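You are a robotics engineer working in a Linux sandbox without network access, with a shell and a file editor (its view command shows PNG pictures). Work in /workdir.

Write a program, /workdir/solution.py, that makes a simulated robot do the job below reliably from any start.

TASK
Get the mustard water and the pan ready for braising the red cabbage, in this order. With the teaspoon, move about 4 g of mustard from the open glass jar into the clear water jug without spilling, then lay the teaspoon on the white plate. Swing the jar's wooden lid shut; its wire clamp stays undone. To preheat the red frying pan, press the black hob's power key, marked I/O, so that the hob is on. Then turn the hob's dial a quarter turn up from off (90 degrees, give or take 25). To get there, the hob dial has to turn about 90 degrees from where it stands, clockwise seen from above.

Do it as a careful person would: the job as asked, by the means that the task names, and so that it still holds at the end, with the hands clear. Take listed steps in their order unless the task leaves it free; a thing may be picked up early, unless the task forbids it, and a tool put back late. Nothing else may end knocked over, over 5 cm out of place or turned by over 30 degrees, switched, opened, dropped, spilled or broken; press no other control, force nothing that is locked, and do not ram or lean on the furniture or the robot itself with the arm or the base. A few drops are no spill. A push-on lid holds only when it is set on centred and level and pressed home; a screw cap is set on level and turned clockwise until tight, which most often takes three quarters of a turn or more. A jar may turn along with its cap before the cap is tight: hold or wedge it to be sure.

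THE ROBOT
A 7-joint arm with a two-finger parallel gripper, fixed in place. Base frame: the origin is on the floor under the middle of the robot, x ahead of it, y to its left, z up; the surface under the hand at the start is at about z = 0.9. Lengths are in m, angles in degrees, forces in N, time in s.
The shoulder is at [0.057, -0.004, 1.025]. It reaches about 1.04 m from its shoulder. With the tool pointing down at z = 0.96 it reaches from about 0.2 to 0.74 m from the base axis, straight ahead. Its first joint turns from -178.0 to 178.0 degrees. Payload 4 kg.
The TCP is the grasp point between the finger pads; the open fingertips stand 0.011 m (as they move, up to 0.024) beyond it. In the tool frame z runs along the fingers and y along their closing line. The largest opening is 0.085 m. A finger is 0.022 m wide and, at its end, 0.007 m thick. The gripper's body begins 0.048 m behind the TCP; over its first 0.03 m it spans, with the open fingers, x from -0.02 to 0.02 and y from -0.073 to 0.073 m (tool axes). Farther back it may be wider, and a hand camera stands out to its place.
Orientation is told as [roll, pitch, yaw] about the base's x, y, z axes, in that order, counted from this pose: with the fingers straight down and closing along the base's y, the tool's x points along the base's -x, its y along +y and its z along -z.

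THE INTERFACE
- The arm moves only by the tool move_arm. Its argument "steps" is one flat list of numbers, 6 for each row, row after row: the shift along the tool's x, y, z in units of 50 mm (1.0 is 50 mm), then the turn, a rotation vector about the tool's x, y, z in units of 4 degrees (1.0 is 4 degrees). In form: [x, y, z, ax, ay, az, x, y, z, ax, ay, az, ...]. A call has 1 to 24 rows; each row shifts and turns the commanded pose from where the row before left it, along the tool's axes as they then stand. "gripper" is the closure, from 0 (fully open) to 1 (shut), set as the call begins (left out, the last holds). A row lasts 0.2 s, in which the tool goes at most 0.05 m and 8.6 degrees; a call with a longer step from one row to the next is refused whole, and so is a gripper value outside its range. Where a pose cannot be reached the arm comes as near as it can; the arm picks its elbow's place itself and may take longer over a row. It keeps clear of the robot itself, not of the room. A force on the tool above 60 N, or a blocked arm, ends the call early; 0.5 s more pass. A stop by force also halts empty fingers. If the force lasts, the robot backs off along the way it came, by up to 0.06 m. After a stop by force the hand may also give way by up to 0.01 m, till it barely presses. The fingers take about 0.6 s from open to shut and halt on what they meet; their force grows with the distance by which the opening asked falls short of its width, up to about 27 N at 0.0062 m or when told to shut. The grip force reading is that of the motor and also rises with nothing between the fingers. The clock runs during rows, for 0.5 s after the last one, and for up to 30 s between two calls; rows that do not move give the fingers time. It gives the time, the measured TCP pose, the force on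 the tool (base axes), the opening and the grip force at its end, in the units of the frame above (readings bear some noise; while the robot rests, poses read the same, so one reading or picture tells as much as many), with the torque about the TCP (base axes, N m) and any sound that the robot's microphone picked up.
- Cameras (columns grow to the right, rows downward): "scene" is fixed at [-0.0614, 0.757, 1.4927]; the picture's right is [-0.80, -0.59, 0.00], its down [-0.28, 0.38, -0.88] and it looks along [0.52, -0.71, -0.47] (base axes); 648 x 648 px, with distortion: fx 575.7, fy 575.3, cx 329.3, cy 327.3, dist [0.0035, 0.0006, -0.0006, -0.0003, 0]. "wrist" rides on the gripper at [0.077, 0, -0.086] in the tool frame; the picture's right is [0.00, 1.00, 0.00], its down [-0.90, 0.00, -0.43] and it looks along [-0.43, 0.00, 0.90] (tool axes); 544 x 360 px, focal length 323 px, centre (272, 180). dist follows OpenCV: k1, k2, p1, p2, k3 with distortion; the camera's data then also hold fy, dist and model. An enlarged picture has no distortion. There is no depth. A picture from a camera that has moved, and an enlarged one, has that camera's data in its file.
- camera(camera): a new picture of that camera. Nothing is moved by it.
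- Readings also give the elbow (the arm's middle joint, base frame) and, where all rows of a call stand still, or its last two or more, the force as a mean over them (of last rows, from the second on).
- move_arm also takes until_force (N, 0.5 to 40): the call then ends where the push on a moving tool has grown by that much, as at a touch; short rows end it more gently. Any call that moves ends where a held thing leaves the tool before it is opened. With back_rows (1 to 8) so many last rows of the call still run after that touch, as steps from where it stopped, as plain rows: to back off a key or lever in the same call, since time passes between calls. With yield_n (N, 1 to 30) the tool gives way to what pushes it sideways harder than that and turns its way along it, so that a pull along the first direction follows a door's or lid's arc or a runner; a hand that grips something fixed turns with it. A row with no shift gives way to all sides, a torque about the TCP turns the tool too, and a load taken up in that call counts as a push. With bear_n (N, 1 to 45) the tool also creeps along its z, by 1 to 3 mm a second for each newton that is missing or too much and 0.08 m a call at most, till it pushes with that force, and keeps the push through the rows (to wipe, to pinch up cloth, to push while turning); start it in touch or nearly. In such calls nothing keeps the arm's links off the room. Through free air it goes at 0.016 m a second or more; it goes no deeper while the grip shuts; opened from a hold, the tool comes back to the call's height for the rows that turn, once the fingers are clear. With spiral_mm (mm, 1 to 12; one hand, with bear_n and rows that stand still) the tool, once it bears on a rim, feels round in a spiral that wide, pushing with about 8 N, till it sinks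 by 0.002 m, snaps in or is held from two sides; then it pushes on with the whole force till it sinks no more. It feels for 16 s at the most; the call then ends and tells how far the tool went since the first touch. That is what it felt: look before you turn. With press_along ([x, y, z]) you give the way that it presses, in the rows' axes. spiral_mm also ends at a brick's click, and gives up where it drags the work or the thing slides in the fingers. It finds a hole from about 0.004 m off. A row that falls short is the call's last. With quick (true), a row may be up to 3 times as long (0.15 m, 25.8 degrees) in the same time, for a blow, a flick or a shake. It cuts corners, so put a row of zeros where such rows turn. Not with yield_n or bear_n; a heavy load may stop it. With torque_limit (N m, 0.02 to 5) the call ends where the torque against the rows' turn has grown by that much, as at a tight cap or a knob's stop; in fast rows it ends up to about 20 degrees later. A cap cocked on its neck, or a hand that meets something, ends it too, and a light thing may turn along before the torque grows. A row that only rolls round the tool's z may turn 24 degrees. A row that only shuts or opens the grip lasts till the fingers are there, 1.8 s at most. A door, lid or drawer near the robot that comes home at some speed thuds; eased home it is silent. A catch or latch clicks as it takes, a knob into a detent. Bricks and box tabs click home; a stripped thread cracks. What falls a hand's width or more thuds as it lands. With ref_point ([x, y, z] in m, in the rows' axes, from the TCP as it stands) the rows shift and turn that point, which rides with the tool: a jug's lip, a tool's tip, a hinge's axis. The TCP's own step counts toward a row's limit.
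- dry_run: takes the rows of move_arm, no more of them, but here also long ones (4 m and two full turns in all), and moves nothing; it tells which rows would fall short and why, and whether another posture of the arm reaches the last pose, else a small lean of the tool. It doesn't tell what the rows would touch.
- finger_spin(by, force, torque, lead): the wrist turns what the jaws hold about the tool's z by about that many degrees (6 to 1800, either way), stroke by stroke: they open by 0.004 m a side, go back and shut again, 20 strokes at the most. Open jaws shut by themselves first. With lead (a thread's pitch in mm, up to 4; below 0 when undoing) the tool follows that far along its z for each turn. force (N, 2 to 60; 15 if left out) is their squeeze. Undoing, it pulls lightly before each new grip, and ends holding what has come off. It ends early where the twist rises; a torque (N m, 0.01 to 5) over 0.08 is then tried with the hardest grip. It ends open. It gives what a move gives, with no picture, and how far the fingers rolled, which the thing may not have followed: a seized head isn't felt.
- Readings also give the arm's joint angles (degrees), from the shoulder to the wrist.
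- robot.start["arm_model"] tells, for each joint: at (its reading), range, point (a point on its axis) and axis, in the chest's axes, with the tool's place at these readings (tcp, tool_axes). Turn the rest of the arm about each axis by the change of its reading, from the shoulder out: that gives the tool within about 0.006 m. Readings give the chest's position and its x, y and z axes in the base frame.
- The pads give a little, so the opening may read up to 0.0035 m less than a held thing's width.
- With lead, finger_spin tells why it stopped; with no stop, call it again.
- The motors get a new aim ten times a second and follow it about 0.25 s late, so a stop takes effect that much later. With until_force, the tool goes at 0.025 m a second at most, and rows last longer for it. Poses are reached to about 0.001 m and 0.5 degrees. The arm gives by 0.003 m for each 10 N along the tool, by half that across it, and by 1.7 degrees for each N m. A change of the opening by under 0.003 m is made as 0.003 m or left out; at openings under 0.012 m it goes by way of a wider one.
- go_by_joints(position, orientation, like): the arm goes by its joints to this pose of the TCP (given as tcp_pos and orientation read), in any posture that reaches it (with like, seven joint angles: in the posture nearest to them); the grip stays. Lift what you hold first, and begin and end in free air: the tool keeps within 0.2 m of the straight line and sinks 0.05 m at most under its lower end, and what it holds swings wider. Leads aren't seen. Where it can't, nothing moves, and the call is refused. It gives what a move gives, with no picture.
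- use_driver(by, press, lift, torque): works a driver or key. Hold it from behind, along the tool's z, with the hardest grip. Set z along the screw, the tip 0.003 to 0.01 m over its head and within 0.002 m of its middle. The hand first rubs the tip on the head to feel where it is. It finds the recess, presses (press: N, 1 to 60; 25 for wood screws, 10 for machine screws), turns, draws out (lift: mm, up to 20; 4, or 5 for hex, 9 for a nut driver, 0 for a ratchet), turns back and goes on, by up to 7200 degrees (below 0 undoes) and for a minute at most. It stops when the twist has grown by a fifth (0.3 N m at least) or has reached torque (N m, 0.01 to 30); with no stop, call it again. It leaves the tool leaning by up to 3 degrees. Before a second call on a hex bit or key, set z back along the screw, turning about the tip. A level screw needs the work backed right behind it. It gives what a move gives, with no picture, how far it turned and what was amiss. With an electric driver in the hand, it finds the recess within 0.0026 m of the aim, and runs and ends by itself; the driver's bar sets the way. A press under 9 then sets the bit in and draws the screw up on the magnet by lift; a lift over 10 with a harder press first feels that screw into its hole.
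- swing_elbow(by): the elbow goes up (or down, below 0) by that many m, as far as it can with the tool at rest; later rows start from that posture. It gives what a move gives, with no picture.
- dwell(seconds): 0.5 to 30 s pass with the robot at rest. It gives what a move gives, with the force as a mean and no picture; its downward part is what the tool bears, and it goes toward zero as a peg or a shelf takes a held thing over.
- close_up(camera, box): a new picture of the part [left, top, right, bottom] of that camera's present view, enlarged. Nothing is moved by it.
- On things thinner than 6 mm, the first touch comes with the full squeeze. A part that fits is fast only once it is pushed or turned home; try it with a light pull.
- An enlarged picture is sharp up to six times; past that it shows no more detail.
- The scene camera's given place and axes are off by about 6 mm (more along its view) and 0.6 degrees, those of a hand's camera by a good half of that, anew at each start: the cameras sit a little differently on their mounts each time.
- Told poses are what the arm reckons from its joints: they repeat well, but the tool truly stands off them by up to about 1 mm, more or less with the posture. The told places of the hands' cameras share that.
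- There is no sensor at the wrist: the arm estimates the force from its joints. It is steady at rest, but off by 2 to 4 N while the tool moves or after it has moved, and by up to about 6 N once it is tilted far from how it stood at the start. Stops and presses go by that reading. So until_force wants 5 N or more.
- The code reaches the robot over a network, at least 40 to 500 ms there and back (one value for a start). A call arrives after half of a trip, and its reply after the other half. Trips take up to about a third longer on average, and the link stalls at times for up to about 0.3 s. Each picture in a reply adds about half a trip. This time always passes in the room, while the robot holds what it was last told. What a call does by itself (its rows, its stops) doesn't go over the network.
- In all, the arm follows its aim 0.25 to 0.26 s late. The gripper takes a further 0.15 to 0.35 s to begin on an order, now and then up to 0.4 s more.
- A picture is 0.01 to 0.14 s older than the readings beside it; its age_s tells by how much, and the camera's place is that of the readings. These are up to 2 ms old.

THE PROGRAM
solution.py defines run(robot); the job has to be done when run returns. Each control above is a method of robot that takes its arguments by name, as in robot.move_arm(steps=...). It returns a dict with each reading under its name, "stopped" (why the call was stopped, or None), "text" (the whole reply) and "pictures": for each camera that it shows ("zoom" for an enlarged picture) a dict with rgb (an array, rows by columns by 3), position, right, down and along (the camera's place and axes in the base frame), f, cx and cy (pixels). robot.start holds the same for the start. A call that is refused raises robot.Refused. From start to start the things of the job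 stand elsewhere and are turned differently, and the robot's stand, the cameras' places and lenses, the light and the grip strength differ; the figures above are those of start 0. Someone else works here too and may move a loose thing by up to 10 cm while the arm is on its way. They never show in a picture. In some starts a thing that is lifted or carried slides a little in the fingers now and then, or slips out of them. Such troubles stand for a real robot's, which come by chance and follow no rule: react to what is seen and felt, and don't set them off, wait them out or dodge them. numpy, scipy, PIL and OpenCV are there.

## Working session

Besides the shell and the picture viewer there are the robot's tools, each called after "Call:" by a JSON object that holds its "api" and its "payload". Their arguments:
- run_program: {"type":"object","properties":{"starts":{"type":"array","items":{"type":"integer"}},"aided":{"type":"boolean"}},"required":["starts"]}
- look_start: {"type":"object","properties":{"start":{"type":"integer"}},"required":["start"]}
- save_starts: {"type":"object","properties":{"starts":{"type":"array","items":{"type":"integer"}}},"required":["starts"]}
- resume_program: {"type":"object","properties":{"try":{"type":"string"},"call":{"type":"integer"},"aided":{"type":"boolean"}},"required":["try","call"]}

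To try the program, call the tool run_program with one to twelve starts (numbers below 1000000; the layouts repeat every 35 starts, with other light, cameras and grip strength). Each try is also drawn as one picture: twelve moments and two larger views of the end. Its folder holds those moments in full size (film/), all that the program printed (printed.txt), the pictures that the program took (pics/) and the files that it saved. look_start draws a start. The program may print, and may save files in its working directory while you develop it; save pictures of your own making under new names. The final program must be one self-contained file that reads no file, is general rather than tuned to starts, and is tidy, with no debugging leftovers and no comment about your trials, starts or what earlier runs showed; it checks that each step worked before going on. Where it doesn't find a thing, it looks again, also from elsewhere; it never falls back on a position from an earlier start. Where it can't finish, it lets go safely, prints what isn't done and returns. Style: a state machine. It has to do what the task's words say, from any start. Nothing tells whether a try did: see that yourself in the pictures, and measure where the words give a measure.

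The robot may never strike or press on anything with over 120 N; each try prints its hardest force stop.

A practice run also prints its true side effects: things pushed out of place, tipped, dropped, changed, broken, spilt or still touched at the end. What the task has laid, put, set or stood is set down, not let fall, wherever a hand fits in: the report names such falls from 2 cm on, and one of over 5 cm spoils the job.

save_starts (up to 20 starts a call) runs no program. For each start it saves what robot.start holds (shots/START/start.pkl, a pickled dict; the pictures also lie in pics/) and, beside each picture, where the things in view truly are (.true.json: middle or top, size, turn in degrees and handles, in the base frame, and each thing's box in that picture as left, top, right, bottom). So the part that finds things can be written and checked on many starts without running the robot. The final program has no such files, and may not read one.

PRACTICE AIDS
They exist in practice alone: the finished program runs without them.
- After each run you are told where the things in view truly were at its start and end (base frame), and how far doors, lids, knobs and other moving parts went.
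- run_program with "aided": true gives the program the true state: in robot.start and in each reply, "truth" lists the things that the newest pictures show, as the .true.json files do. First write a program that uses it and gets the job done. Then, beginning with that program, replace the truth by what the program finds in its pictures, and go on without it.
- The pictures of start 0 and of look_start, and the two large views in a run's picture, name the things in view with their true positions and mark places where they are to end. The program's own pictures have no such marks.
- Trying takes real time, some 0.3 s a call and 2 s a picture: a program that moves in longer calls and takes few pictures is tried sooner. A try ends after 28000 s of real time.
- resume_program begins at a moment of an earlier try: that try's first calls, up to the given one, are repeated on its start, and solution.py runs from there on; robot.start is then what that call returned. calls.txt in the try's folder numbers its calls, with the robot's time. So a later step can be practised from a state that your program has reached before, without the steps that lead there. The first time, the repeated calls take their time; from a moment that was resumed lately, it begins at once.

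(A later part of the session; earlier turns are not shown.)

```bash
cd /workdir && wc -l src/*.py && cat build.sh && cat src/base.py
```

```text
  352 src/base.py
  693 src/job.py
  504 src/vision.py
 1549 total
#!/bin/sh
cd /workdir && cat src/base.py src/vision.py src/job.py "$@" > solution.py && python -m py_compile solution.py && wc -l solution.py
"""Mustard into the water jug, teaspoon onto the plate, jar lid shut, hob on, dial a quarter turn up.

A state machine (class Job) drives the arm. Every thing is found with the wrist camera and is looked at again right
before it is touched. Lengths are in metres and angles in degrees, in the base frame, unless a comment says otherwise.
"""
from collections import Counter, namedtuple
from itertools import product

import cv2
import numpy as np
from scipy import ndimage
from scipy.spatial.transform import Rotation

MM = 0.001
COUNTER = 0.9


class Trouble(Exception):
    """A step did not go as it should."""


# ---------------------------------------------------------------------------------------------------------- geometry

def vec(*values):
    return np.array(values, float)


UP = vec(0, 0, 1)
ORIGIN = vec(0, 0, 0)


def turn(axis, angle):
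    return Rotation.from_euler(axis, angle, degrees=True).as_matrix()


def heading(angle):
    return vec(np.cos(np.radians(angle)), np.sin(np.radians(angle)), 0)


def angle_of(direction):
    return np.degrees(np.arctan2(direction[1], direction[0]))


def wrap(angle):
    return (angle + 180) % 360 - 180


def angle_between(R0, R1):
    return np.degrees(Rotation.from_matrix(R0.T @ R1).magnitude())


def at_height(point, z):
    return vec(point[0], point[1], z)


def apart(a, b):
    """Distance between two points, seen from above."""
    return np.hypot(a[0] - b[0], a[1] - b[1])


def best_of(options):
    """Of some tuples that begin with a score, the one that scores highest."""
    return max(options, key=lambda option: option[0])


class Pose(namedtuple('Pose', 'p R')):
    """A place and the axes (as columns) of a frame."""

    def __matmul__(self, other):
        return Pose(self.p + self.R @ other.p, self.R @ other.R)

    def inverse(self):
        return Pose(-self.R.T @ self.p, self.R.T)

    def apply(self, points):
        return points @ self.R.T + self.p

    def shifted(self, by):
        return Pose(self.p + by, self.R)

    @property
    def yaw(self):
        """Where the frame's x axis points, seen from above."""
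        return angle_of(self.R[:, 0])


def lying(point, yaw, pitch=0):
    """An upright frame whose x axis points to yaw and dips by pitch."""
    return Pose(np.asarray(point, float), turn('z', yaw) @ turn('y', pitch))


def hand(part, point, yaw, lean):
    """The tool pose that has part (tool frame) at point, the fingers leaning toward yaw and the camera above them."""
    R = turn('z', yaw) @ turn('y', -lean) @ turn('x', 180)
    return Pose(point - R @ part, R)


# ----------------------------------------------------------------------------------------------------------- the arm

SHOULDER = vec(0.06, 0, 1.025)
UPPER_ARM, FOREARM, WRIST_TO_TCP = 0.421, 0.314, 0.31
STRETCH = 0.72                                   # the farthest that the wrist is sent from the shoulder
WRIST_BEND = 110                                 # and the most that it is bent
MAST = (vec(-0.05, 0.17, 1.6), 0.05)             # top and radius of the mast on the robot's stand
MAST_HEAD = [(vec(-0.04, y, 1.52), 0.075) for y in (0.12, 0.21)]    # balls that cover the box on top of it
JOINT_ROOM = vec(25, 15, 25, 12, 25, 12, 25)     # so far from its ends a joint is at ease
TOOL_DOWN = np.diag([-1.0, 1.0, -1.0])
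FINGERTIP = vec(0, 0, 0.024)                     # tool frame, fingers nearly shut
LOWER_CORNER = vec(-0.011, 0, 0.024)
LENS = vec(0.077, 0, -0.086)
LENS_TILT = 25.5
TRAVEL_HEIGHT = 1.11                             # here the fingertips pass over all that stands within reach

# Balls (tool frame; radius) that cover the fingers, the gripper, the camera and the last link.
TOOL_BALLS = [((0, 0, 0.01), 0.03), ((0, 0.04, -0.055), 0.04), ((0, -0.04, -0.055), 0.04), ((0, 0, -0.1), 0.06),
              (LENS, 0.045), *(((0, 0, z), 0.048) for z in (-0.15, -0.2, -0.25)), ((0, 0, -0.31), 0.055)]


def bearing(point):
    return angle_of(point - SHOULDER)


def posture(tool):
    """Joint angles that give a tool pose with the elbow up."""
    span = tool.p - WRIST_TO_TCP * tool.R[:, 2] - SHOULDER
    bend = np.arccos(np.clip((span @ span - UPPER_ARM ** 2 - FOREARM ** 2) / (2 * UPPER_ARM * FOREARM), -1, 1))
    droop = np.arctan2(FOREARM * np.sin(bend), UPPER_ARM + FOREARM * np.cos(bend))
    bend, lift = np.degrees(bend), np.degrees(np.arctan2(np.hypot(*span[:2]), span[2]) - droop)
    forearm = lying(ORIGIN, angle_of(span), lift + bend).R
    a, b, c = Rotation.from_matrix(forearm.T @ tool.R @ turn('z', 180)).as_euler('ZYZ', degrees=True)
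    return vec(angle_of(span), lift, 0, bend, -a, b, -c)


def leaned_out(tool, angle):
    """The pose with the fingers pointing more away from the robot."""
    side = turn('z', bearing(tool.p))
    return Pose(tool.p, side @ turn('y', -angle) @ side.T @ tool.R)


def overhead(tool, z):
    """The pose raised to at least z; leaned out and drawn in as far as the wrist and the arm's reach ask for."""
    tool = Pose(at_height(tool.p, max(z, tool.p[2])), tool.R)
    leaned = [leaned_out(tool, angle) for angle in range(0, 45, 4)]
    tool = min(leaned, key=lambda pose: max(posture(pose)[5], WRIST_BEND))
    span = tool.p - WRIST_TO_TCP * tool.R[:, 2] - SHOULDER
    excess = np.hypot(*span[:2]) - np.sqrt(max(STRETCH ** 2 - span[2] ** 2, 0))
    return tool.shifted(-max(excess, 0) * heading(angle_of(span)))


class Chain:
    """The arm's joints and links, to foresee where a move will take them."""

    def __init__(self, start):
        model = start['arm_model']
        chest = Pose(np.array(start['chest position']), np.array(start['chest axes']).T)
        self.zero = np.array(model['at'])
        self.low, self.high = np.array(model['range']).T
        self.points = chest.apply(np.array(model['point']))
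        self.axes = np.array(model['axis']) @ chest.R.T
        self.tool = chest @ Pose(np.array(model['tcp']), np.array(model['tool_axes']).T)

    def place(self, joints):
        """The tool's pose, and a point and the direction of each joint's axis."""
        turns = Rotation.from_rotvec(self.axes * (joints - self.zero)[:, None], degrees=True).as_matrix()
        link, points, axes = Pose(ORIGIN, np.eye(3)), [], []
        for point, axis, R in zip(self.points, self.axes, turns):
            points.append(link.apply(point))
            axes.append(link.R @ axis)
            link = link @ Pose(point - R @ point, R)
        return link @ self.tool, np.array(points), np.array(axes)

    def track(self, joints, poses):
        """The joint angles at each pose, when the joints always move as little as they can."""
        postures = []
        for pose in poses:
            for _ in range(2):
                tool, points, axes = self.place(joints)
                miss = np.r_[pose.p - tool.p, Rotation.from_matrix(pose.R @ tool.R.T).as_rotvec()]
                J = np.r_[np.cross(axes, tool.p - points).T, axes.T]
                joints = joints + np.degrees(J.T @ np.linalg.solve(J @ J.T + 1e-5 * np.eye(6), miss))
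            postures.append(joints)
        return postures

    def ease(self, joints, obstacles=()):
        """Room to the joints' ends and to obstacles (top, radius): 1 is ample, below 0 there is none."""
        tool, points, _ = self.place(joints)
        margins = [(np.minimum(joints - self.low, self.high - joints) / JOINT_ROOM).min() - 0.3, (joints[3] - 18) / 20]
        links = np.vstack([np.linspace(points[1], points[3], 6), np.linspace(points[3], points[5], 6)])
        centres = np.vstack([tool.apply(np.array([ball for ball, _ in TOOL_BALLS])), links])
        radii = np.r_[[radius for _, radius in TOOL_BALLS], np.full(len(links), 0.05)]
        margins.append((links[:, 2].min() - COUNTER - 0.09) / 0.03)
        for top, radius in [MAST, *obstacles]:
            aside = np.maximum(np.linalg.norm(centres[:, :2] - top[:2], axis=1) - radius, 0)
            margins.append((np.hypot(aside, np.maximum(centres[:, 2] - top[2], 0)) - radii).min() / 0.03)
        for centre, radius in MAST_HEAD:
            margins.append((np.linalg.norm(centres - centre, axis=1) - radius - radii).min() / 0.03)
        return min(1.0, *margins)


def divide(length, step):
    return int(np.ceil(abs(length) / step))


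def straight(start, end, step, spin, pivot=ORIGIN):
    """Poses, one to a row, that take the point pivot (tool frame) along a straight line."""
    a, b = start.apply(pivot), end.apply(pivot)
    twist = Rotation.from_matrix(start.R.T @ end.R).as_rotvec()
    rows = max(1, divide(np.linalg.norm(b - a) + np.linalg.norm(twist) * np.linalg.norm(pivot), step),
               divide(np.degrees(np.linalg.norm(twist)), spin))
    shares = np.arange(1, rows + 1) / rows
    axes = [start.R @ Rotation.from_rotvec(twist * share).as_matrix() for share in shares]
    return [Pose(a + (b - a) * share - R @ pivot, R) for share, R in zip(shares, axes)]


def around(start, end, step, spin, pivot, roll):
    """Poses that swing the point pivot around the first joint; roll is the last joint's angle at the start."""
    def polar(pose, near):
        point = pose.apply(pivot)
        yaw = angle_of(pose.R[:, 1]) + 90
        offset = near + wrap(yaw - bearing(point) - near)
        return vec(apart(point, SHOULDER), bearing(point), point[2], offset), turn('z', -yaw) @ pose.R

    (a, lean_a), (b, lean_b) = polar(start, roll), polar(end, 0)
    twist = Rotation.from_matrix(lean_a.T @ lean_b).as_rotvec()

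    def pose_at(share):
        radius, swing, z, offset = a + (b - a) * share
        R = turn('z', swing + offset) @ lean_a @ Rotation.from_rotvec(twist * share).as_matrix()
        return Pose(at_height(SHOULDER + radius * heading(swing), z) - R @ pivot, R)

    probes = [pose_at(share) for share in np.linspace(0, 1, 11)]
    rows = max(max(divide(10 * np.linalg.norm(u.p - v.p), step), divide(10 * angle_between(u.R, v.R), spin), 1)
               for u, v in zip(probes, probes[1:]))
    return [pose_at(row / rows) for row in range(1, rows + 1)]


class Arm:
    """The robot's moves, told as poses in the base frame."""

    ROWS = 24

    def __init__(self, robot):
        self.robot = robot
        self.chain = Chain(robot.start)
        self.hold = None                         # the pose in the tool frame of the teaspoon, while it is held
        self.hemmed_in = False                   # a move fell short, and the direct ways may be blocked
        self.note(robot.start)

    @property
    def pivot(self):
        return ORIGIN if self.hold is None else self.hold.p

    def note(self, reply):
        R = Rotation.from_euler('xyz', reply['orientation'], degrees=True).as_matrix() @ TOOL_DOWN
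        self.pose = Pose(np.array(reply['tcp_pos'], float), R)
        self.width, self.joints = reply['width'], np.array(reply['joint angles'])
        self.stopped, self.text = reply['stopped'], reply['text']

    def steps(self, poses):
        moves = [a.inverse() @ b for a, b in zip([self.pose, *poses], poses)]
        rows = [np.r_[move.p / 0.05, Rotation.from_matrix(move.R).as_rotvec(degrees=True) / 4] for move in moves]
        return np.concatenate(rows).tolist()

    def is_at(self, pose, within, degrees):
        return np.linalg.norm(self.pose.p - pose.p) < within and angle_between(self.pose.R, pose.R) < degrees

    def follow(self, poses, **options):
        """Run through the poses, 0.2 s each."""
        for first in range(0, len(poses), self.ROWS):
            part = poses[first:first + self.ROWS]
            self.note(self.robot.move_arm(steps=self.steps(part), **options))
            if self.stopped:
                raise Trouble('the arm did not get there: %s' % self.stopped)
            if not self.is_at(part[-1], 8 * MM, 1.8):
                self.hemmed_in = True
                raise Trouble('the arm fell short')

    def move(self, pose, step=0.035, spin=6.5, **options):
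        self.follow(straight(self.pose, pose, step, spin, self.pivot) + [pose], **options)

    def lift(self, by, step=0.015):
        self.move(self.pose.shifted(by * UP), step)

    def settle(self, pose):
        """Take out what is left of the error after a move."""
        if not self.is_at(pose, 0.5 * MM, 0.4):
            self.move(pose)

    def ease(self, pose, obstacles=()):
        return self.chain.ease(posture(pose), obstacles)

    def ease_along(self, poses, joints, obstacles=()):
        return min(self.chain.ease(then, obstacles) for then in self.chain.track(joints, poses))

    def way_to(self, pose, step=0.04, spin=6.5):
        return around(self.pose, pose, step, spin, self.pivot, self.joints[6])

    def rise(self, z=TRAVEL_HEIGHT, **options):
        if self.pose.p[2] < z - 5 * MM:
            self.move(overhead(self.pose, z), **options)

    def go_by_joints(self, pose):
        """Tell whether the joints have a way to the pose, and take it."""
        orientation = Rotation.from_matrix(pose.R @ TOOL_DOWN).as_euler('xyz', degrees=True)
        try:
            self.note(self.robot.go_by_joints(position=pose.p.tolist(), orientation=orientation.tolist(),
                                              like=posture(pose).tolist()))
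        except self.robot.Refused:
            return False
        if self.stopped:
            raise Trouble('the arm did not get there: %s' % self.stopped)
        return True

    def unfold(self):
        """Go by the joints to a high pose from which the ways are open."""
        side, z = bearing(self.pose.p), TRAVEL_HEIGHT + 0.1 + np.linalg.norm(self.pivot)
        self.go_by_joints(hand(ORIGIN, at_height(SHOULDER + 0.42 * heading(side), z), side, 10))
        self.hemmed_in = False

    def travel(self, pose):
        """Go over the things and down to pose; by the joints where the direct way would leave the arm ill placed."""
        height = TRAVEL_HEIGHT + max(0, *(-(R @ self.pivot)[2] for R in (self.pose.R, pose.R)))
        self.rise(height)
        if self.hemmed_in:
            self.unfold()
        above = overhead(pose, height)
        poses = self.way_to(above) + straight(above, pose, 0.03, 6)
        postures = self.chain.track(self.joints, poses)
        if min(map(self.chain.ease, postures)) > -0.1 and np.abs(postures[-1] - posture(pose)).max() < 40:
            self.follow(poses + [pose])
            return
        height = TRAVEL_HEIGHT + 0.05 + np.linalg.norm(self.pivot)
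        self.rise(height)
        above = overhead(pose, height)
        if not self.go_by_joints(above):
            self.unfold()
            if not self.go_by_joints(above):
                self.follow(self.way_to(above))
        self.move(pose, step=0.03)

    def touch(self, way, force=6):
        """Go slowly along way until the tool meets something; tell whether it did."""
        poses = straight(self.pose, self.pose.shifted(way), max(2.5 * MM, np.linalg.norm(way) / 23), 1)
        self.note(self.robot.move_arm(steps=self.steps(poses), until_force=force))
        return bool(self.stopped)

    def grip(self, closure, rows=5):
        self.note(self.robot.move_arm(steps=[0.0] * 6 * rows, gripper=closure))

    def wait(self, seconds):
        self.note(self.robot.dwell(seconds=seconds))
```

```bash
cd /workdir && cat src/vision.py
```

```text
# ---------------------------------------------------------------------------------------------------------- pictures

SIGHT = turn('y', -LENS_TILT) @ UP
MOUNT = Pose(LENS, turn('y', -LENS_TILT) @ turn('z', 90))       # the wrist camera's nominal pose in the tool frame
FOCAL, PICTURE = 323.4, vec(544, 360)

# Edges of the right finger when it is open (tool frame, mm), each with its darker side on its left.
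FINGER_EDGES = [((11, 43.95, -23), (11, 43.95, 8)), ((11, 49.1, 0), (11, 49.1, -24)),
                ((11, 48.1, -26.4), (11, 45, -26.4)), ((-11, 42.6, 7), (-11, 42.6, -13)),
                ((8, 42.6, 11), (-7, 42.6, 11))]


def search(score, spread, rounds=12, tries=240):
    """The offsets that score best, by rounds of random tries that close in on the best among them."""
    rng = np.random.default_rng(0)
    mean, root = np.zeros(len(spread)), np.diag(spread)
    for _ in range(rounds):
        samples = mean + rng.standard_normal((tries, len(spread))) @ root
        best = samples[np.argsort(score(samples))[-tries // 10:]] - mean
        root = np.linalg.cholesky(best.T @ best / len(best) + 1e-10 * np.eye(len(spread))).T
        mean = mean + best.mean(axis=0)
    return mean


def offset_pose(offset):
    """A shift (mm) and a rotation vector (degrees) as a pose."""
    return Pose(offset[:3] * MM, Rotation.from_rotvec(offset[3:], degrees=True).as_matrix())


def displaced(points, offsets):
    """The points once for each of the offsets."""
    turns = Rotation.from_rotvec(offsets[:, 3:], degrees=True).as_matrix()
    moved = points.reshape(-1, 3) @ turns.transpose(0, 2, 1) + offsets[:, None, :3] * MM
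    return moved.reshape(-1, *points.shape)


def refine(score, pose, spread, leash=0.0):
    """The pose near the given one that scores best; score takes a function that places points once for each try."""
    spread = np.array(spread, float)
    axes = np.eye(6)[spread > 0]

    def rate(samples):
        offsets = samples * (axes @ spread) @ axes
        return score(lambda points: pose.apply(displaced(points, offsets))) - leash * (samples ** 2).sum(axis=1)

    best = search(rate, np.ones(len(axes)), rounds=4 + 2 * len(axes))
    return pose @ offset_pose(best * (axes @ spread) @ axes)


def blurred(image, sigma):
    return cv2.GaussianBlur(image, (0, 0), sigma)


def doubled(x, y):
    """A direction with its angle doubled, so that opposite ones count the same."""
    return np.stack([x * x - y * y, 2 * x * y], axis=-1)


def edge_field(rgb):
    """The doubled direction across the edge at each pixel, up to 1 long at clear edges."""
    down, across = np.gradient(blurred(rgb, 1), axis=(0, 1))
    power = (down ** 2 + across ** 2).mean(axis=-1)[..., None] + 1e-9
    return doubled(across, down).mean(axis=2) / power * np.tanh(np.sqrt(power) / 0.04) ** 2


def darkest(rgb):
    """The colour that is the last to burn out in strong light."""
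    return rgb.min(axis=-1)


def legible(rgb):
    """1 where a picture can show an edge; 0 where it is burnt out."""
    return (blurred(darkest(rgb), 1.5) < 0.98 * darkest(rgb).max()).astype(np.float32)


def circle(radius, z=0.0, count=72):
    """Points counterclockwise around the z axis."""
    angles = np.linspace(0, 2 * np.pi, count, endpoint=False)
    return np.c_[radius * np.cos(angles), radius * np.sin(angles), np.full(count, z)]


class View:
    """A picture, the pose of the camera that took it, and which of its pixels are hidden."""

    def __init__(self, rgb, eye, focal, centre):
        self.rgb, self.eye, self.focal, self.centre = rgb.astype(np.float32), eye, focal, centre - 0.5
        self.hidden = np.zeros(rgb.shape[:2], np.uint8)

    def pixels(self, points):
        seen = (points - self.eye.p) @ self.eye.R
        return seen[..., :2] / np.maximum(seen[..., 2:], 1e-3) * self.focal + self.centre

    def hide(self, points):
        hull = cv2.convexHull(np.clip(self.pixels(points), -3000, 3000).astype(np.int32))
        cv2.fillConvexPoly(self.hidden, hull, 1)

    def masked(self, image):
        image = image.astype(np.float32)
        image[self.hidden > 0] = np.nan
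        return image

    @staticmethod
    def read(image, pixels):
        """The image's values at the pixels; not a number outside of it."""
        grid = pixels.reshape(len(pixels), -1, 2).astype(np.float32)
        values = cv2.remap(image, grid, None, cv2.INTER_LINEAR, borderValue=(np.nan,) * 4)
        return values.reshape(pixels.shape[:-1] + image.shape[2:])

    def trace(self, lines):
        """The pixels of lines of points, and at each the direction to the line's right."""
        pixels = self.pixels(lines)
        along = np.gradient(pixels, axis=-2)
        return pixels, along[..., ::-1] * vec(-1, 1) / (np.linalg.norm(along, axis=-1, keepdims=True) + 1e-9)

    def step(self, image, lines, gap):
        """By how much the image's values grow across lines of points, from their left to their right."""
        pixels, right = self.trace(lines)
        return np.nan_to_num(self.read(image, pixels + gap * right) - self.read(image, pixels - gap * right))


def total(values):
    """One mean for each try."""
    return np.nan_to_num(values).reshape(len(values), -1).mean(axis=1)


def calibrate(pictures):
    """The camera's true pose in the tool frame, from the open fingers in pictures of differing backgrounds."""
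    lightest = np.sort([picture.mean(axis=2) for picture in pictures], axis=0)[-2]
    view = View(lightest, MOUNT, FOCAL, PICTURE / 2)
    right = np.array([np.linspace(a, b, 24) for a, b in FINGER_EDGES]) * MM
    edges = np.concatenate([right, right[:, ::-1] * vec(1, -1, 1)])
    tool = Pose(ORIGIN, np.eye(3))
    for blur, spread in (5, (4, 4, 6, 0, 0, 0)), (2, (1, 1, 2, 0, 0, 0)), (1, (0.3,) * 6):
        image = blurred(view.rgb, blur)
        tool = refine(lambda place: total(view.step(image, place(edges), blur)), tool, spread)
    return tool.inverse() @ MOUNT


def box(x, y, z):
    return np.array([(a, b, c) for a in x for b in y for c in z])


def wrist_view(picture, tool, width, mount, tint):
    """The view that a picture gives, in the counter's own colour and without the fingers."""
    view = View(picture['rgb'] / tint, tool @ mount, picture['f'], vec(picture['cx'], picture['cy']))
    y, z = width / 2 / MM, 25 - 13 * (width / 0.085) ** 2
    finger = box((-12, 12), (y - 1, y + 14), (z - 45, z))
    link = np.vstack([box((-15, 15), (y, y + 22), (z - 38, z - 60)), box((-20, 20), (y, 72), (-45, -55))])
    for part in finger, link:
        for side in 1, -1:
            view.hide(tool.apply(part * vec(1, side, 1) * MM))
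    return view


def counter_tint(pictures):
    """The counter's colour, as the pictures show it."""
    colours = np.concatenate([picture[::4, ::4].reshape(-1, 3) for picture in pictures]).astype(float)
    pale = (colours.min(axis=1) > 0.7 * colours.max(axis=1)) & (colours.min(axis=1) > 70)
    return np.median(colours[pale], axis=0)


Area = namedtuple('Area', 'centre half ruled_out', defaults=[()])


class Plan:
    """What some views show of a level plane, cell by cell; rows run along x and columns along y."""

    def __init__(self, views, area, z, cell, margin=0.0):
        half = np.broadcast_to(area.half, 2)
        x, y = [np.arange(-size, size + cell, cell) for size in half + margin]
        self.points = np.stack(np.broadcast_arrays(area.centre[0] + x[:, None], area.centre[1] + y, z), axis=-1)
        self.searched = np.outer(np.abs(x) <= half[0], np.abs(y) <= half[1])
        for point in area.ruled_out:
            self.searched &= np.linalg.norm(self.points[..., :2] - point[:2], axis=-1) > 0.06
        self.views, self.z, self.cell = views, z, cell
        self.rgb = self.layers(lambda rgb: rgb)

    def layers(self, feature):
        """A feature of each view's picture in each cell; not a number where the view does not show the cell."""
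        images = [blurred(feature(view.rgb), 0.35 * self.cell * view.focal / abs(view.eye.p[2] - self.z))
                  for view in self.views]
        return np.array([view.read(view.masked(image), view.pixels(self.points))
                         for view, image in zip(self.views, images)])

    @staticmethod
    def merge(layers):
        """The mean over the views; 0 where none of them shows a cell."""
        return np.nansum(layers, axis=0) / np.maximum(np.isfinite(layers).sum(axis=0), 1)

    @staticmethod
    def weigh(image, weights):
        return cv2.filter2D(image.astype(np.float32), -1, weights.astype(np.float32), borderType=cv2.BORDER_CONSTANT)

    def mean_over(self, image, region):
        return self.weigh(image, region / region.sum())

    def stencil(self, size, yaw=0):
        """Coordinates (mm) of the cells around a thing that is turned by yaw."""
        steps = np.arange(-divide(size * MM, self.cell), divide(size * MM, self.cell) + 1) * self.cell / MM
        cos, sin, _ = heading(yaw)
        return steps[:, None] * cos + steps * sin, steps * cos - steps[:, None] * sin

    def matcher(self, layers, faint):
        """A function that tells for each cell how well lines that are darker on their left fit there, -1 to 1."""
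        slopes = np.gradient(layers, axis=(1, 2))
        fields = [self.merge(slope / (np.hypot(*slopes) + faint)) for slope in slopes]
        fields.append(np.nan_to_num(self.layers(legible)).max(axis=0))

        def match(lines):
            along = np.gradient(lines, axis=-2).reshape(-1, 3)
            along /= np.linalg.norm(along, axis=1, keepdims=True)
            cells = np.round(lines.reshape(-1, 3)[:, :2] / self.cell).astype(int)
            reach = np.abs(cells).max()
            weights = np.zeros((3, 2 * reach + 1, 2 * reach + 1))
            for layer, values in zip(weights, (along[:, 1], -along[:, 0], 1)):
                np.add.at(layer, tuple(cells.T + reach), values / len(cells))
            x, y, shown = map(self.weigh, fields, weights)
            return (x + y) / np.maximum(shown, 0.6)

        return match

    def peak(self, scores, yaw=0):
        cell = np.unravel_index(np.argmax(np.where(self.searched, scores, -np.inf)), scores.shape)
        return float(scores[cell]), lying(self.points[cell], yaw)

    def best_turned(self, scores_at, yaws):
        return best_of(self.peak(scores_at(yaw), yaw) for yaw in yaws)


def saturation(rgb):
    return 1 - rgb[..., 2] / (rgb[..., :2].max(axis=-1) + 0.02)


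def paleness(rgb):
    """1 for the greys of the counter, the plate and the jug; 0 for what is dark or coloured."""
    return np.clip((0.4 - saturation(rgb)) / 0.1, 0, 1) * np.clip((rgb.mean(axis=-1) - 0.3) / 0.1, 0, 1)


def outline_strength(view, lines):
    """How clearly each of some lines of points shows as an edge."""
    pixels, right = view.trace(lines)
    field = np.nan_to_num(view.read(view.masked(blurred(edge_field(view.rgb), 0.8)), pixels))
    return total((field * doubled(right[..., 0], right[..., 1])).sum(axis=-1))


def fit_outline(view, lines, pose, spread, blurs, leash=0.0):
    """Fit an outline to the edges in a view, from coarse to fine (blurs in mm); returns how well it fits, and where."""
    scale = view.focal / np.linalg.norm(pose.p - view.eye.p) * MM
    edges = edge_field(view.rgb)
    for blur in blurs:
        gap = max(blur * scale, 0.7)
        field = view.masked(blurred(edges, gap))

        def score(place):
            pixels, right = view.trace(place(lines))
            on, off = (np.nan_to_num(view.read(field, pixels + shift * right)) for shift in (0, 2 * gap + 2))
            return total(((on - off / 2) * doubled(right[..., 0], right[..., 1])).sum(axis=-1))

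        pose = refine(score, pose, np.array(spread) * blur / blurs[0], leash)
    return score(lambda points: pose.apply(points[None]))[0], pose


def fit_steps(view, image, lines, pose, spread, blurs, faint):
    """Fit lines that are darker on their left, from coarse to fine; returns how well they fit, and where."""
    scale = view.focal / np.linalg.norm(pose.p - view.eye.p) * MM
    for blur in blurs:
        gap = max(blur * scale, 1)
        soft = view.masked(blurred(image, 0.7 * gap))

        def score(place):
            return total(np.tanh(view.step(soft, place(lines), gap) / faint))

        pose = refine(score, pose, np.array(spread) * blur / blurs[0])
    seen = np.nan_to_num(view.read(view.masked(legible(view.rgb)), view.pixels(pose.apply(lines)))).mean()
    return score(lambda points: pose.apply(points[None]))[0] / max(seen, 0.35), pose


# --------------------------------------------------------------------------------------------------------- the teaspoon

# Each spot_ function searches an area in some views, and each fit_ function refines a pose in one view. They all
# return how well the thing fits, and its pose.

BOWL_HEIGHT = 9.6 * MM
SPOON_MIDDLE = vec(-0.0475, 0, 0)
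HEAP_OF_A_GRAM = 205                             # square mm that a gram of mustard covers in the bowl

# The teaspoon's edge (mm), from the handle's end to the bowl's tip. Its frame has its origin in the middle of the
# bowl's rim and its x axis toward the tip.
SPOON_SHAPE = np.array([
    (-116, 2.6, -6.5), (-114.5, 4, -6.6), (-102.5, 4.4, -7.4), (-87.5, 3.7, -6), (-72.5, 3.1, -3.6),
    (-57.5, 2.4, -0.6), (-47.5, 2.2, 1.4), (-32.5, 2, 4.2), (-26.2, 2.4, 2.4), (-23.2, 3.8, 0.8), (-20.8, 7.1, 0.5),
    (-16.4, 10.8, 0.4), (-10.4, 13.4, 0.4), (-2.4, 14.35, 0.4), (3.6, 13.8, 0.4), (9.6, 12.15, 0.4),
    (15.6, 9.35, 0.5), (20, 6.3, 0.8), (22.6, 2.3, 0.9)])
# The same when it lies overturned, on its neck and its tip; the foot of the dome mirrors the counter and does not show.
OVERTURNED_SHAPE = np.array([
    (-116, 2.6, 7.2), (-114.5, 4, 7.2), (-102.5, 4.4, 7.3), (-87.5, 3.7, 4.9), (-72.5, 3.1, 1.6), (-57.5, 2.4, -2.3),
    (-47.5, 2.2, -4.9), (-32.5, 2, -8.6), (-26.2, 2.4, -7.2), (-22, 3.4, -5.2), (-18.3, 6.2, -3.1), (-14.4, 9.5, -3.3),
    (-9.2, 11.8, -3.7), (-2.1, 12.6, -4.2), (3.2, 12.1, -4.5), (8.4, 10.7, -4.9), (13.7, 8.2, -5.4), (17.6, 5.5, -5.9),
    (19.9, 2, -6.2)])


def spoon_outline(shape, count=70):
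    """The spoon's two edges, with the spoon on their left."""
    run = np.r_[0, np.cumsum(np.linalg.norm(np.diff(shape, axis=0), axis=1))]
    edge = np.array([np.interp(np.linspace(0, run[-1], count), run, column) for column in shape.T]).T * MM
    return np.array([edge * vec(1, -1, 1), edge[::-1]])


def spot_spoon(views, area):
    """The teaspoon is an island of edges: a full bowl, a handle, and little around them."""
    plan = Plan(views, area, COUNTER + BOWL_HEIGHT, 2.5 * MM, 0.14)
    busy = plan.merge(plan.layers(lambda rgb: np.linalg.norm(edge_field(rgb), axis=-1)))
    clutter = np.where(np.isfinite(plan.rgb[..., 0]).any(axis=0), busy, 0.2) + plan.merge(1 - paleness(plan.rgb)) / 8
    steel = busy * (1 - plan.merge(np.clip((saturation(plan.rgb) - 0.5) / 0.2, 0, 1)))

    def scores_at(yaw):
        x, y = plan.stencil(150, yaw)
        bowl, handle = np.hypot(x / 22, y / 14), np.hypot(x - np.clip(x, -113, -25), y)
        near = (bowl > 1.4) & (handle > 11) & ((bowl < 2.1) | (handle < 22))

        def clearer_side(region, axis):
            return np.minimum(*(plan.mean_over(clutter, near & region & (side * axis > 0)) for side in (1, -1)))

        left, right = (plan.mean_over(busy, (bowl < 1) & (side * y > 3)) for side in (1, -1))
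        return (np.cbrt(left * right * plan.mean_over(steel, handle < 5))
                - 1.2 * plan.mean_over(clutter, near & (x <= -25))
                - 0.4 * clearer_side(x > -25, y) - 0.3 * clearer_side(np.abs(y) < 8, x))

    return plan.best_turned(scores_at, range(0, 360, 6))


def fit_rest(view, spoon):
    """Like fit_spoon, and how the teaspoon rests. Other long things fit its handle too, but not all of its bowl."""
    level, keel = spoon_outline(SPOON_SHAPE), -0.0085 * UP
    rests = [('level', level), ('overturned', spoon_outline(OVERTURNED_SHAPE)),
             *(('rolled', (level - keel) @ turn('x', roll) + keel) for roll in (18, -18))]
    fits = [(*fit_outline(view, lines, spoon, (3, 3, 0, 0, 0, 2.5), (2, 0.8, 0.3)), rest, lines)
            for rest, lines in rests]
    score, spoon, rest, lines = best_of(fits)
    quarters = np.r_[lines[0, -26:], lines[1, :26]].reshape(4, -1, 3)
    return score * (outline_strength(view, spoon.apply(quarters)).min() > 0.07), spoon, rest


def fit_spoon(view, spoon):
    return fit_rest(view, spoon)[:2]


def fit_held_spoon(view, tool, hold):
    """The teaspoon's pose in the tool frame; between the pads it may have slid and tipped."""
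    pads = vec(hold.inverse().apply(FINGERTIP)[0] - 0.012, 0, -0.003)
    lines = spoon_outline(SPOON_SHAPE[5:], 45) - pads
    guesses = [tool @ hold @ lying(pads + vec(slide * MM, 0, 0), 0) for slide in (0, -5, -10, 5)]
    fits = [fit_outline(view, lines, guess, (2.5, 0.7, 1, 1.5, 2.5, 0.7), (0.7, 0.2), 0.003) for guess in guesses]
    score, pose = best_of(fits)
    return score, tool.inverse() @ pose @ lying(-pads, 0)


def hide_spoon(view, spoon):
    for part in SPOON_SHAPE[:10], SPOON_SHAPE[9:]:
        corners = [part * vec(1, side, 1) + vec(ahead, side * 1.5, dz)
                   for side in (1, -1) for ahead in (-1.5, 1.5) for dz in (1, -3)]
        view.hide(spoon.apply(np.vstack(corners) * MM))


def mustard_in_bowl(view, spoon):
    """Grams of mustard in the teaspoon, from the size of the light heap; the steel around a heap mirrors it darkly."""
    cell = 0.25
    x, y = np.meshgrid(np.arange(-20, 19.5, cell), np.arange(-15, 15, cell), indexing='ij')
    rgb = np.nan_to_num(view.read(view.rgb, view.pixels(spoon.apply(np.stack([x, y, 0 * x + 0.5], axis=-1) * MM))))
    inset = np.interp(x, SPOON_SHAPE[:, 0], SPOON_SHAPE[:, 1]) - np.abs(y)
    if np.percentile(saturation(rgb)[inset > 1.5], 25) < 0.55:
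        return 0.0
    green = blurred(rgb[..., 1], 1)
    core, fringe = (np.abs(x - 8) < 5) & (np.abs(y) < 4), (x < -5) & (inset > 1) & (inset < 2.5)
    light = green > (np.median(green[core]) + np.median(green[fringe])) / 2
    patches, _ = ndimage.label(ndimage.binary_opening(light & (inset > 1), iterations=6))
    return (np.bincount(patches[patches > 0], minlength=1).max() * cell ** 2 / HEAP_OF_A_GRAM) ** 1.5


# --------------------------------------------------------------------------------------- the jar, the jug and the plate

JAR_RIM, JUG_RIM, WATER, PLATE_TOP = COUNTER + vec(0.113, 0.145, 0.038, 0.02)
HINGE = vec(0.0412, 0, -0.012)                   # in the jar's frame: origin in its mouth, x axis toward the hinge
LID_OPEN = 125


def spot_jar(views, area):
    plan = Plan(views, area, JAR_RIM - 0.008, 2 * MM, 0.04)
    colour = saturation(plan.rgb)
    yellow = plan.mean_over(plan.merge(np.clip((colour - 0.7) / 0.15, 0, 1)), np.hypot(*plan.stencil(35)) < 24)
    score, mustard = plan.peak(yellow * plan.matcher(-colour, 0.02)(circle(0.028)))
    return score, lying(at_height(mustard.p, JAR_RIM), 0)


def fit_jar(view, jar):
    """The grey wire ring around the jar's neck stands out from the yellow inside and the cloth outside."""
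    scale = view.focal / np.linalg.norm(jar.p - view.eye.p) * MM
    colour = view.masked(blurred(saturation(view.rgb), 0.6 * scale))
    rings = np.array([circle(radius * MM, -0.013) for radius in (28.5, 31, 33.5)])

    def score(place):
        inside, ring, outside = view.read(colour, view.pixels(place(rings))).transpose(1, 0, 2)
        return total(np.tanh((np.minimum(inside, outside) - ring) / 0.2))

    shifts = box(range(-10, 11), range(-10, 11), [0]) * MM
    jar = jar.shifted(shifts[np.argmax(score(lambda points: jar.apply(points) + shifts[:, None, None]))])
    jar = refine(score, jar, (0.5, 0.5, 0, 0, 0, 0))
    return score(lambda points: jar.apply(points[None]))[0], jar


def lid_pose(angle):
    """The lid's frame, on the lid's axis and level with the hinge, in the jar's frame."""
    return lying(HINGE, 0, angle) @ lying(-HINGE * vec(1, 0, 0), 0)


def find_open_lid(view, jar):
    """The jar turned so that the rings of its open lid fit best, and how well they do."""
    rings = lid_pose(LID_OPEN).apply(np.array([circle(0.024, 0.006), circle(0.026, 0.010), circle(0.021, 0.012)]))
    jars = [lying(jar.p, yaw) for yaw in np.arange(0, 360, 0.5)]
    scores = outline_strength(view, np.array([turned.apply(rings) for turned in jars]))
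    return scores.max(), jars[np.argmax(scores)]


def mustard_shows(view, jar):
    """The share of the jar's mouth in which mustard is seen."""
    mouth = jar.p + np.array([circle(radius * MM, -0.008, 24) for radius in (6, 12, 18, 22)])
    return np.mean(view.read(saturation(view.rgb), view.pixels(mouth)) > 0.75)


def fit_shut_lid(view, jar):
    return fit_outline(view, circle(0.032, 0.016)[None], jar, (3, 3, 0, 0, 0, 0), (1.5, 0.5))


def spot_jug(views, area):
    """The jug shows as a grey ring at the level of its water and as a faint one at its rim."""
    water, rim = (Plan(views, area, z, 2 * MM, 0.07) for z in (WATER, JUG_RIM - 3 * MM))
    coloured = water.mean_over(water.merge(1 - paleness(water.rgb)), np.hypot(*water.stencil(50)) < 50)
    at_water, at_rim = (plan.matcher(plan.layers(darkest), 0.01) for plan in (water, rim))
    rings = 0.4 * (at_water(circle(0.0505)) - at_water(circle(0.045))) + 0.2 * at_rim(circle(0.0603))
    score, jug = water.peak(rings - coloured / 2)
    return score, lying(at_height(jug.p, JUG_RIM), 0)


def fit_jug(view, jug):
    """Within the rim the glass darkens the counter a little, and the water darkens it some more."""
    rings = np.array([circle(0.0603, -0.003), circle(0.0505, WATER - JUG_RIM)])
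    return fit_steps(view, darkest(view.rgb), rings, jug, (4, 4, 0, 0, 0, 0), (2, 0.8), 0.03)


def spot_plate(views, area):
    plan = Plan(views, area, PLATE_TOP, 3 * MM, 0.11)
    return plan.peak(-plan.matcher(plan.layers(darkest), 0.02)(circle(0.099)))


def bare_counter(views, area):
    """Points of the counter, and how far each is from the counter's edge and from dark or coloured things."""
    plan = Plan(views, area, COUNTER, 5 * MM, 0.05)
    bare = blurred(plan.merge(paleness(plan.rgb)), 2.5) > 0.6
    room = ndimage.distance_transform_edt(np.pad(bare, 1))[1:-1, 1:-1] * plan.cell
    return plan.points[::5, ::5].reshape(-1, 3), room[::5, ::5].ravel()


# -------------------------------------------------------------------------------------------------------------- the hob

def rectangle(x0, x1, y0, y1):
    """The four sides of a rectangle that is given in mm."""
    corners = np.array([(x0, y0, 0), (x1, y0, 0), (x1, y1, 0), (x0, y1, 0), (x0, y0, 0)]) * MM
    return np.array([np.linspace(a, b, 14)[1:-1] for a, b in zip(corners, corners[1:])])


# The hob's panel has its origin half way from the power key to the dial, and its x axis toward the dial.
PANEL = COUNTER + 0.052
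KEY, DIAL, DIAL_TOP = vec(-0.095, 0, 0.001), vec(0.095, 0, 0), 0.023
DISPLAY = (-34, 13.75, -11, 11)
PANEL_EDGES = np.concatenate([rectangle(*DISPLAY), rectangle(-64.75, 44.25, 15, 34),
                              rectangle(62.25, 127.25, -32.5, 32.5)])


def spot_panel(views, area):
    plan = Plan(views, area, PANEL, 3 * MM, 0.14)
    match = plan.matcher(plan.rgb.mean(axis=-1), 0.03)
    return plan.best_turned(lambda yaw: match(lying(ORIGIN, yaw).apply(PANEL_EDGES)), range(0, 360, 3))


def fit_panel(view, panel):
    return fit_steps(view, np.log(view.rgb.mean(axis=2) + 0.1), PANEL_EDGES, panel, (4, 4, 0, 0, 0, 2), (3, 0.8), 1.0)


def display_lit(view, panel):
    x0, x1, y0, y1 = DISPLAY
    cells = np.stack(np.broadcast_arrays(np.arange(x0, x1)[:, None], np.arange(y0, y1), 0), axis=-1) * MM
    rgb = view.read(view.masked(view.rgb), view.pixels(panel.apply(cells)))
    return np.mean(rgb[..., 0] > 1.3 * rgb[..., 1] + 0.15) > 0.02


def dial_angle(view, panel):
    """How far the dial's white pointer stands clockwise from off; None where it does not show."""
    angles = np.arange(-90, 270, 2)
    rays = np.array([[DIAL + DIAL_TOP * UP + r * MM * heading(90 - angle) for r in range(7, 15)] for angle in angles])
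    light = view.read(view.masked(view.rgb.mean(axis=2)), view.pixels(panel.apply(rays)))
    light = ndimage.uniform_filter1d(np.nan_to_num(light).mean(axis=1), 7, mode='wrap')
    return angles[np.argmax(light)] if light.max() > 1.8 * np.median(light) > 0 else None
```

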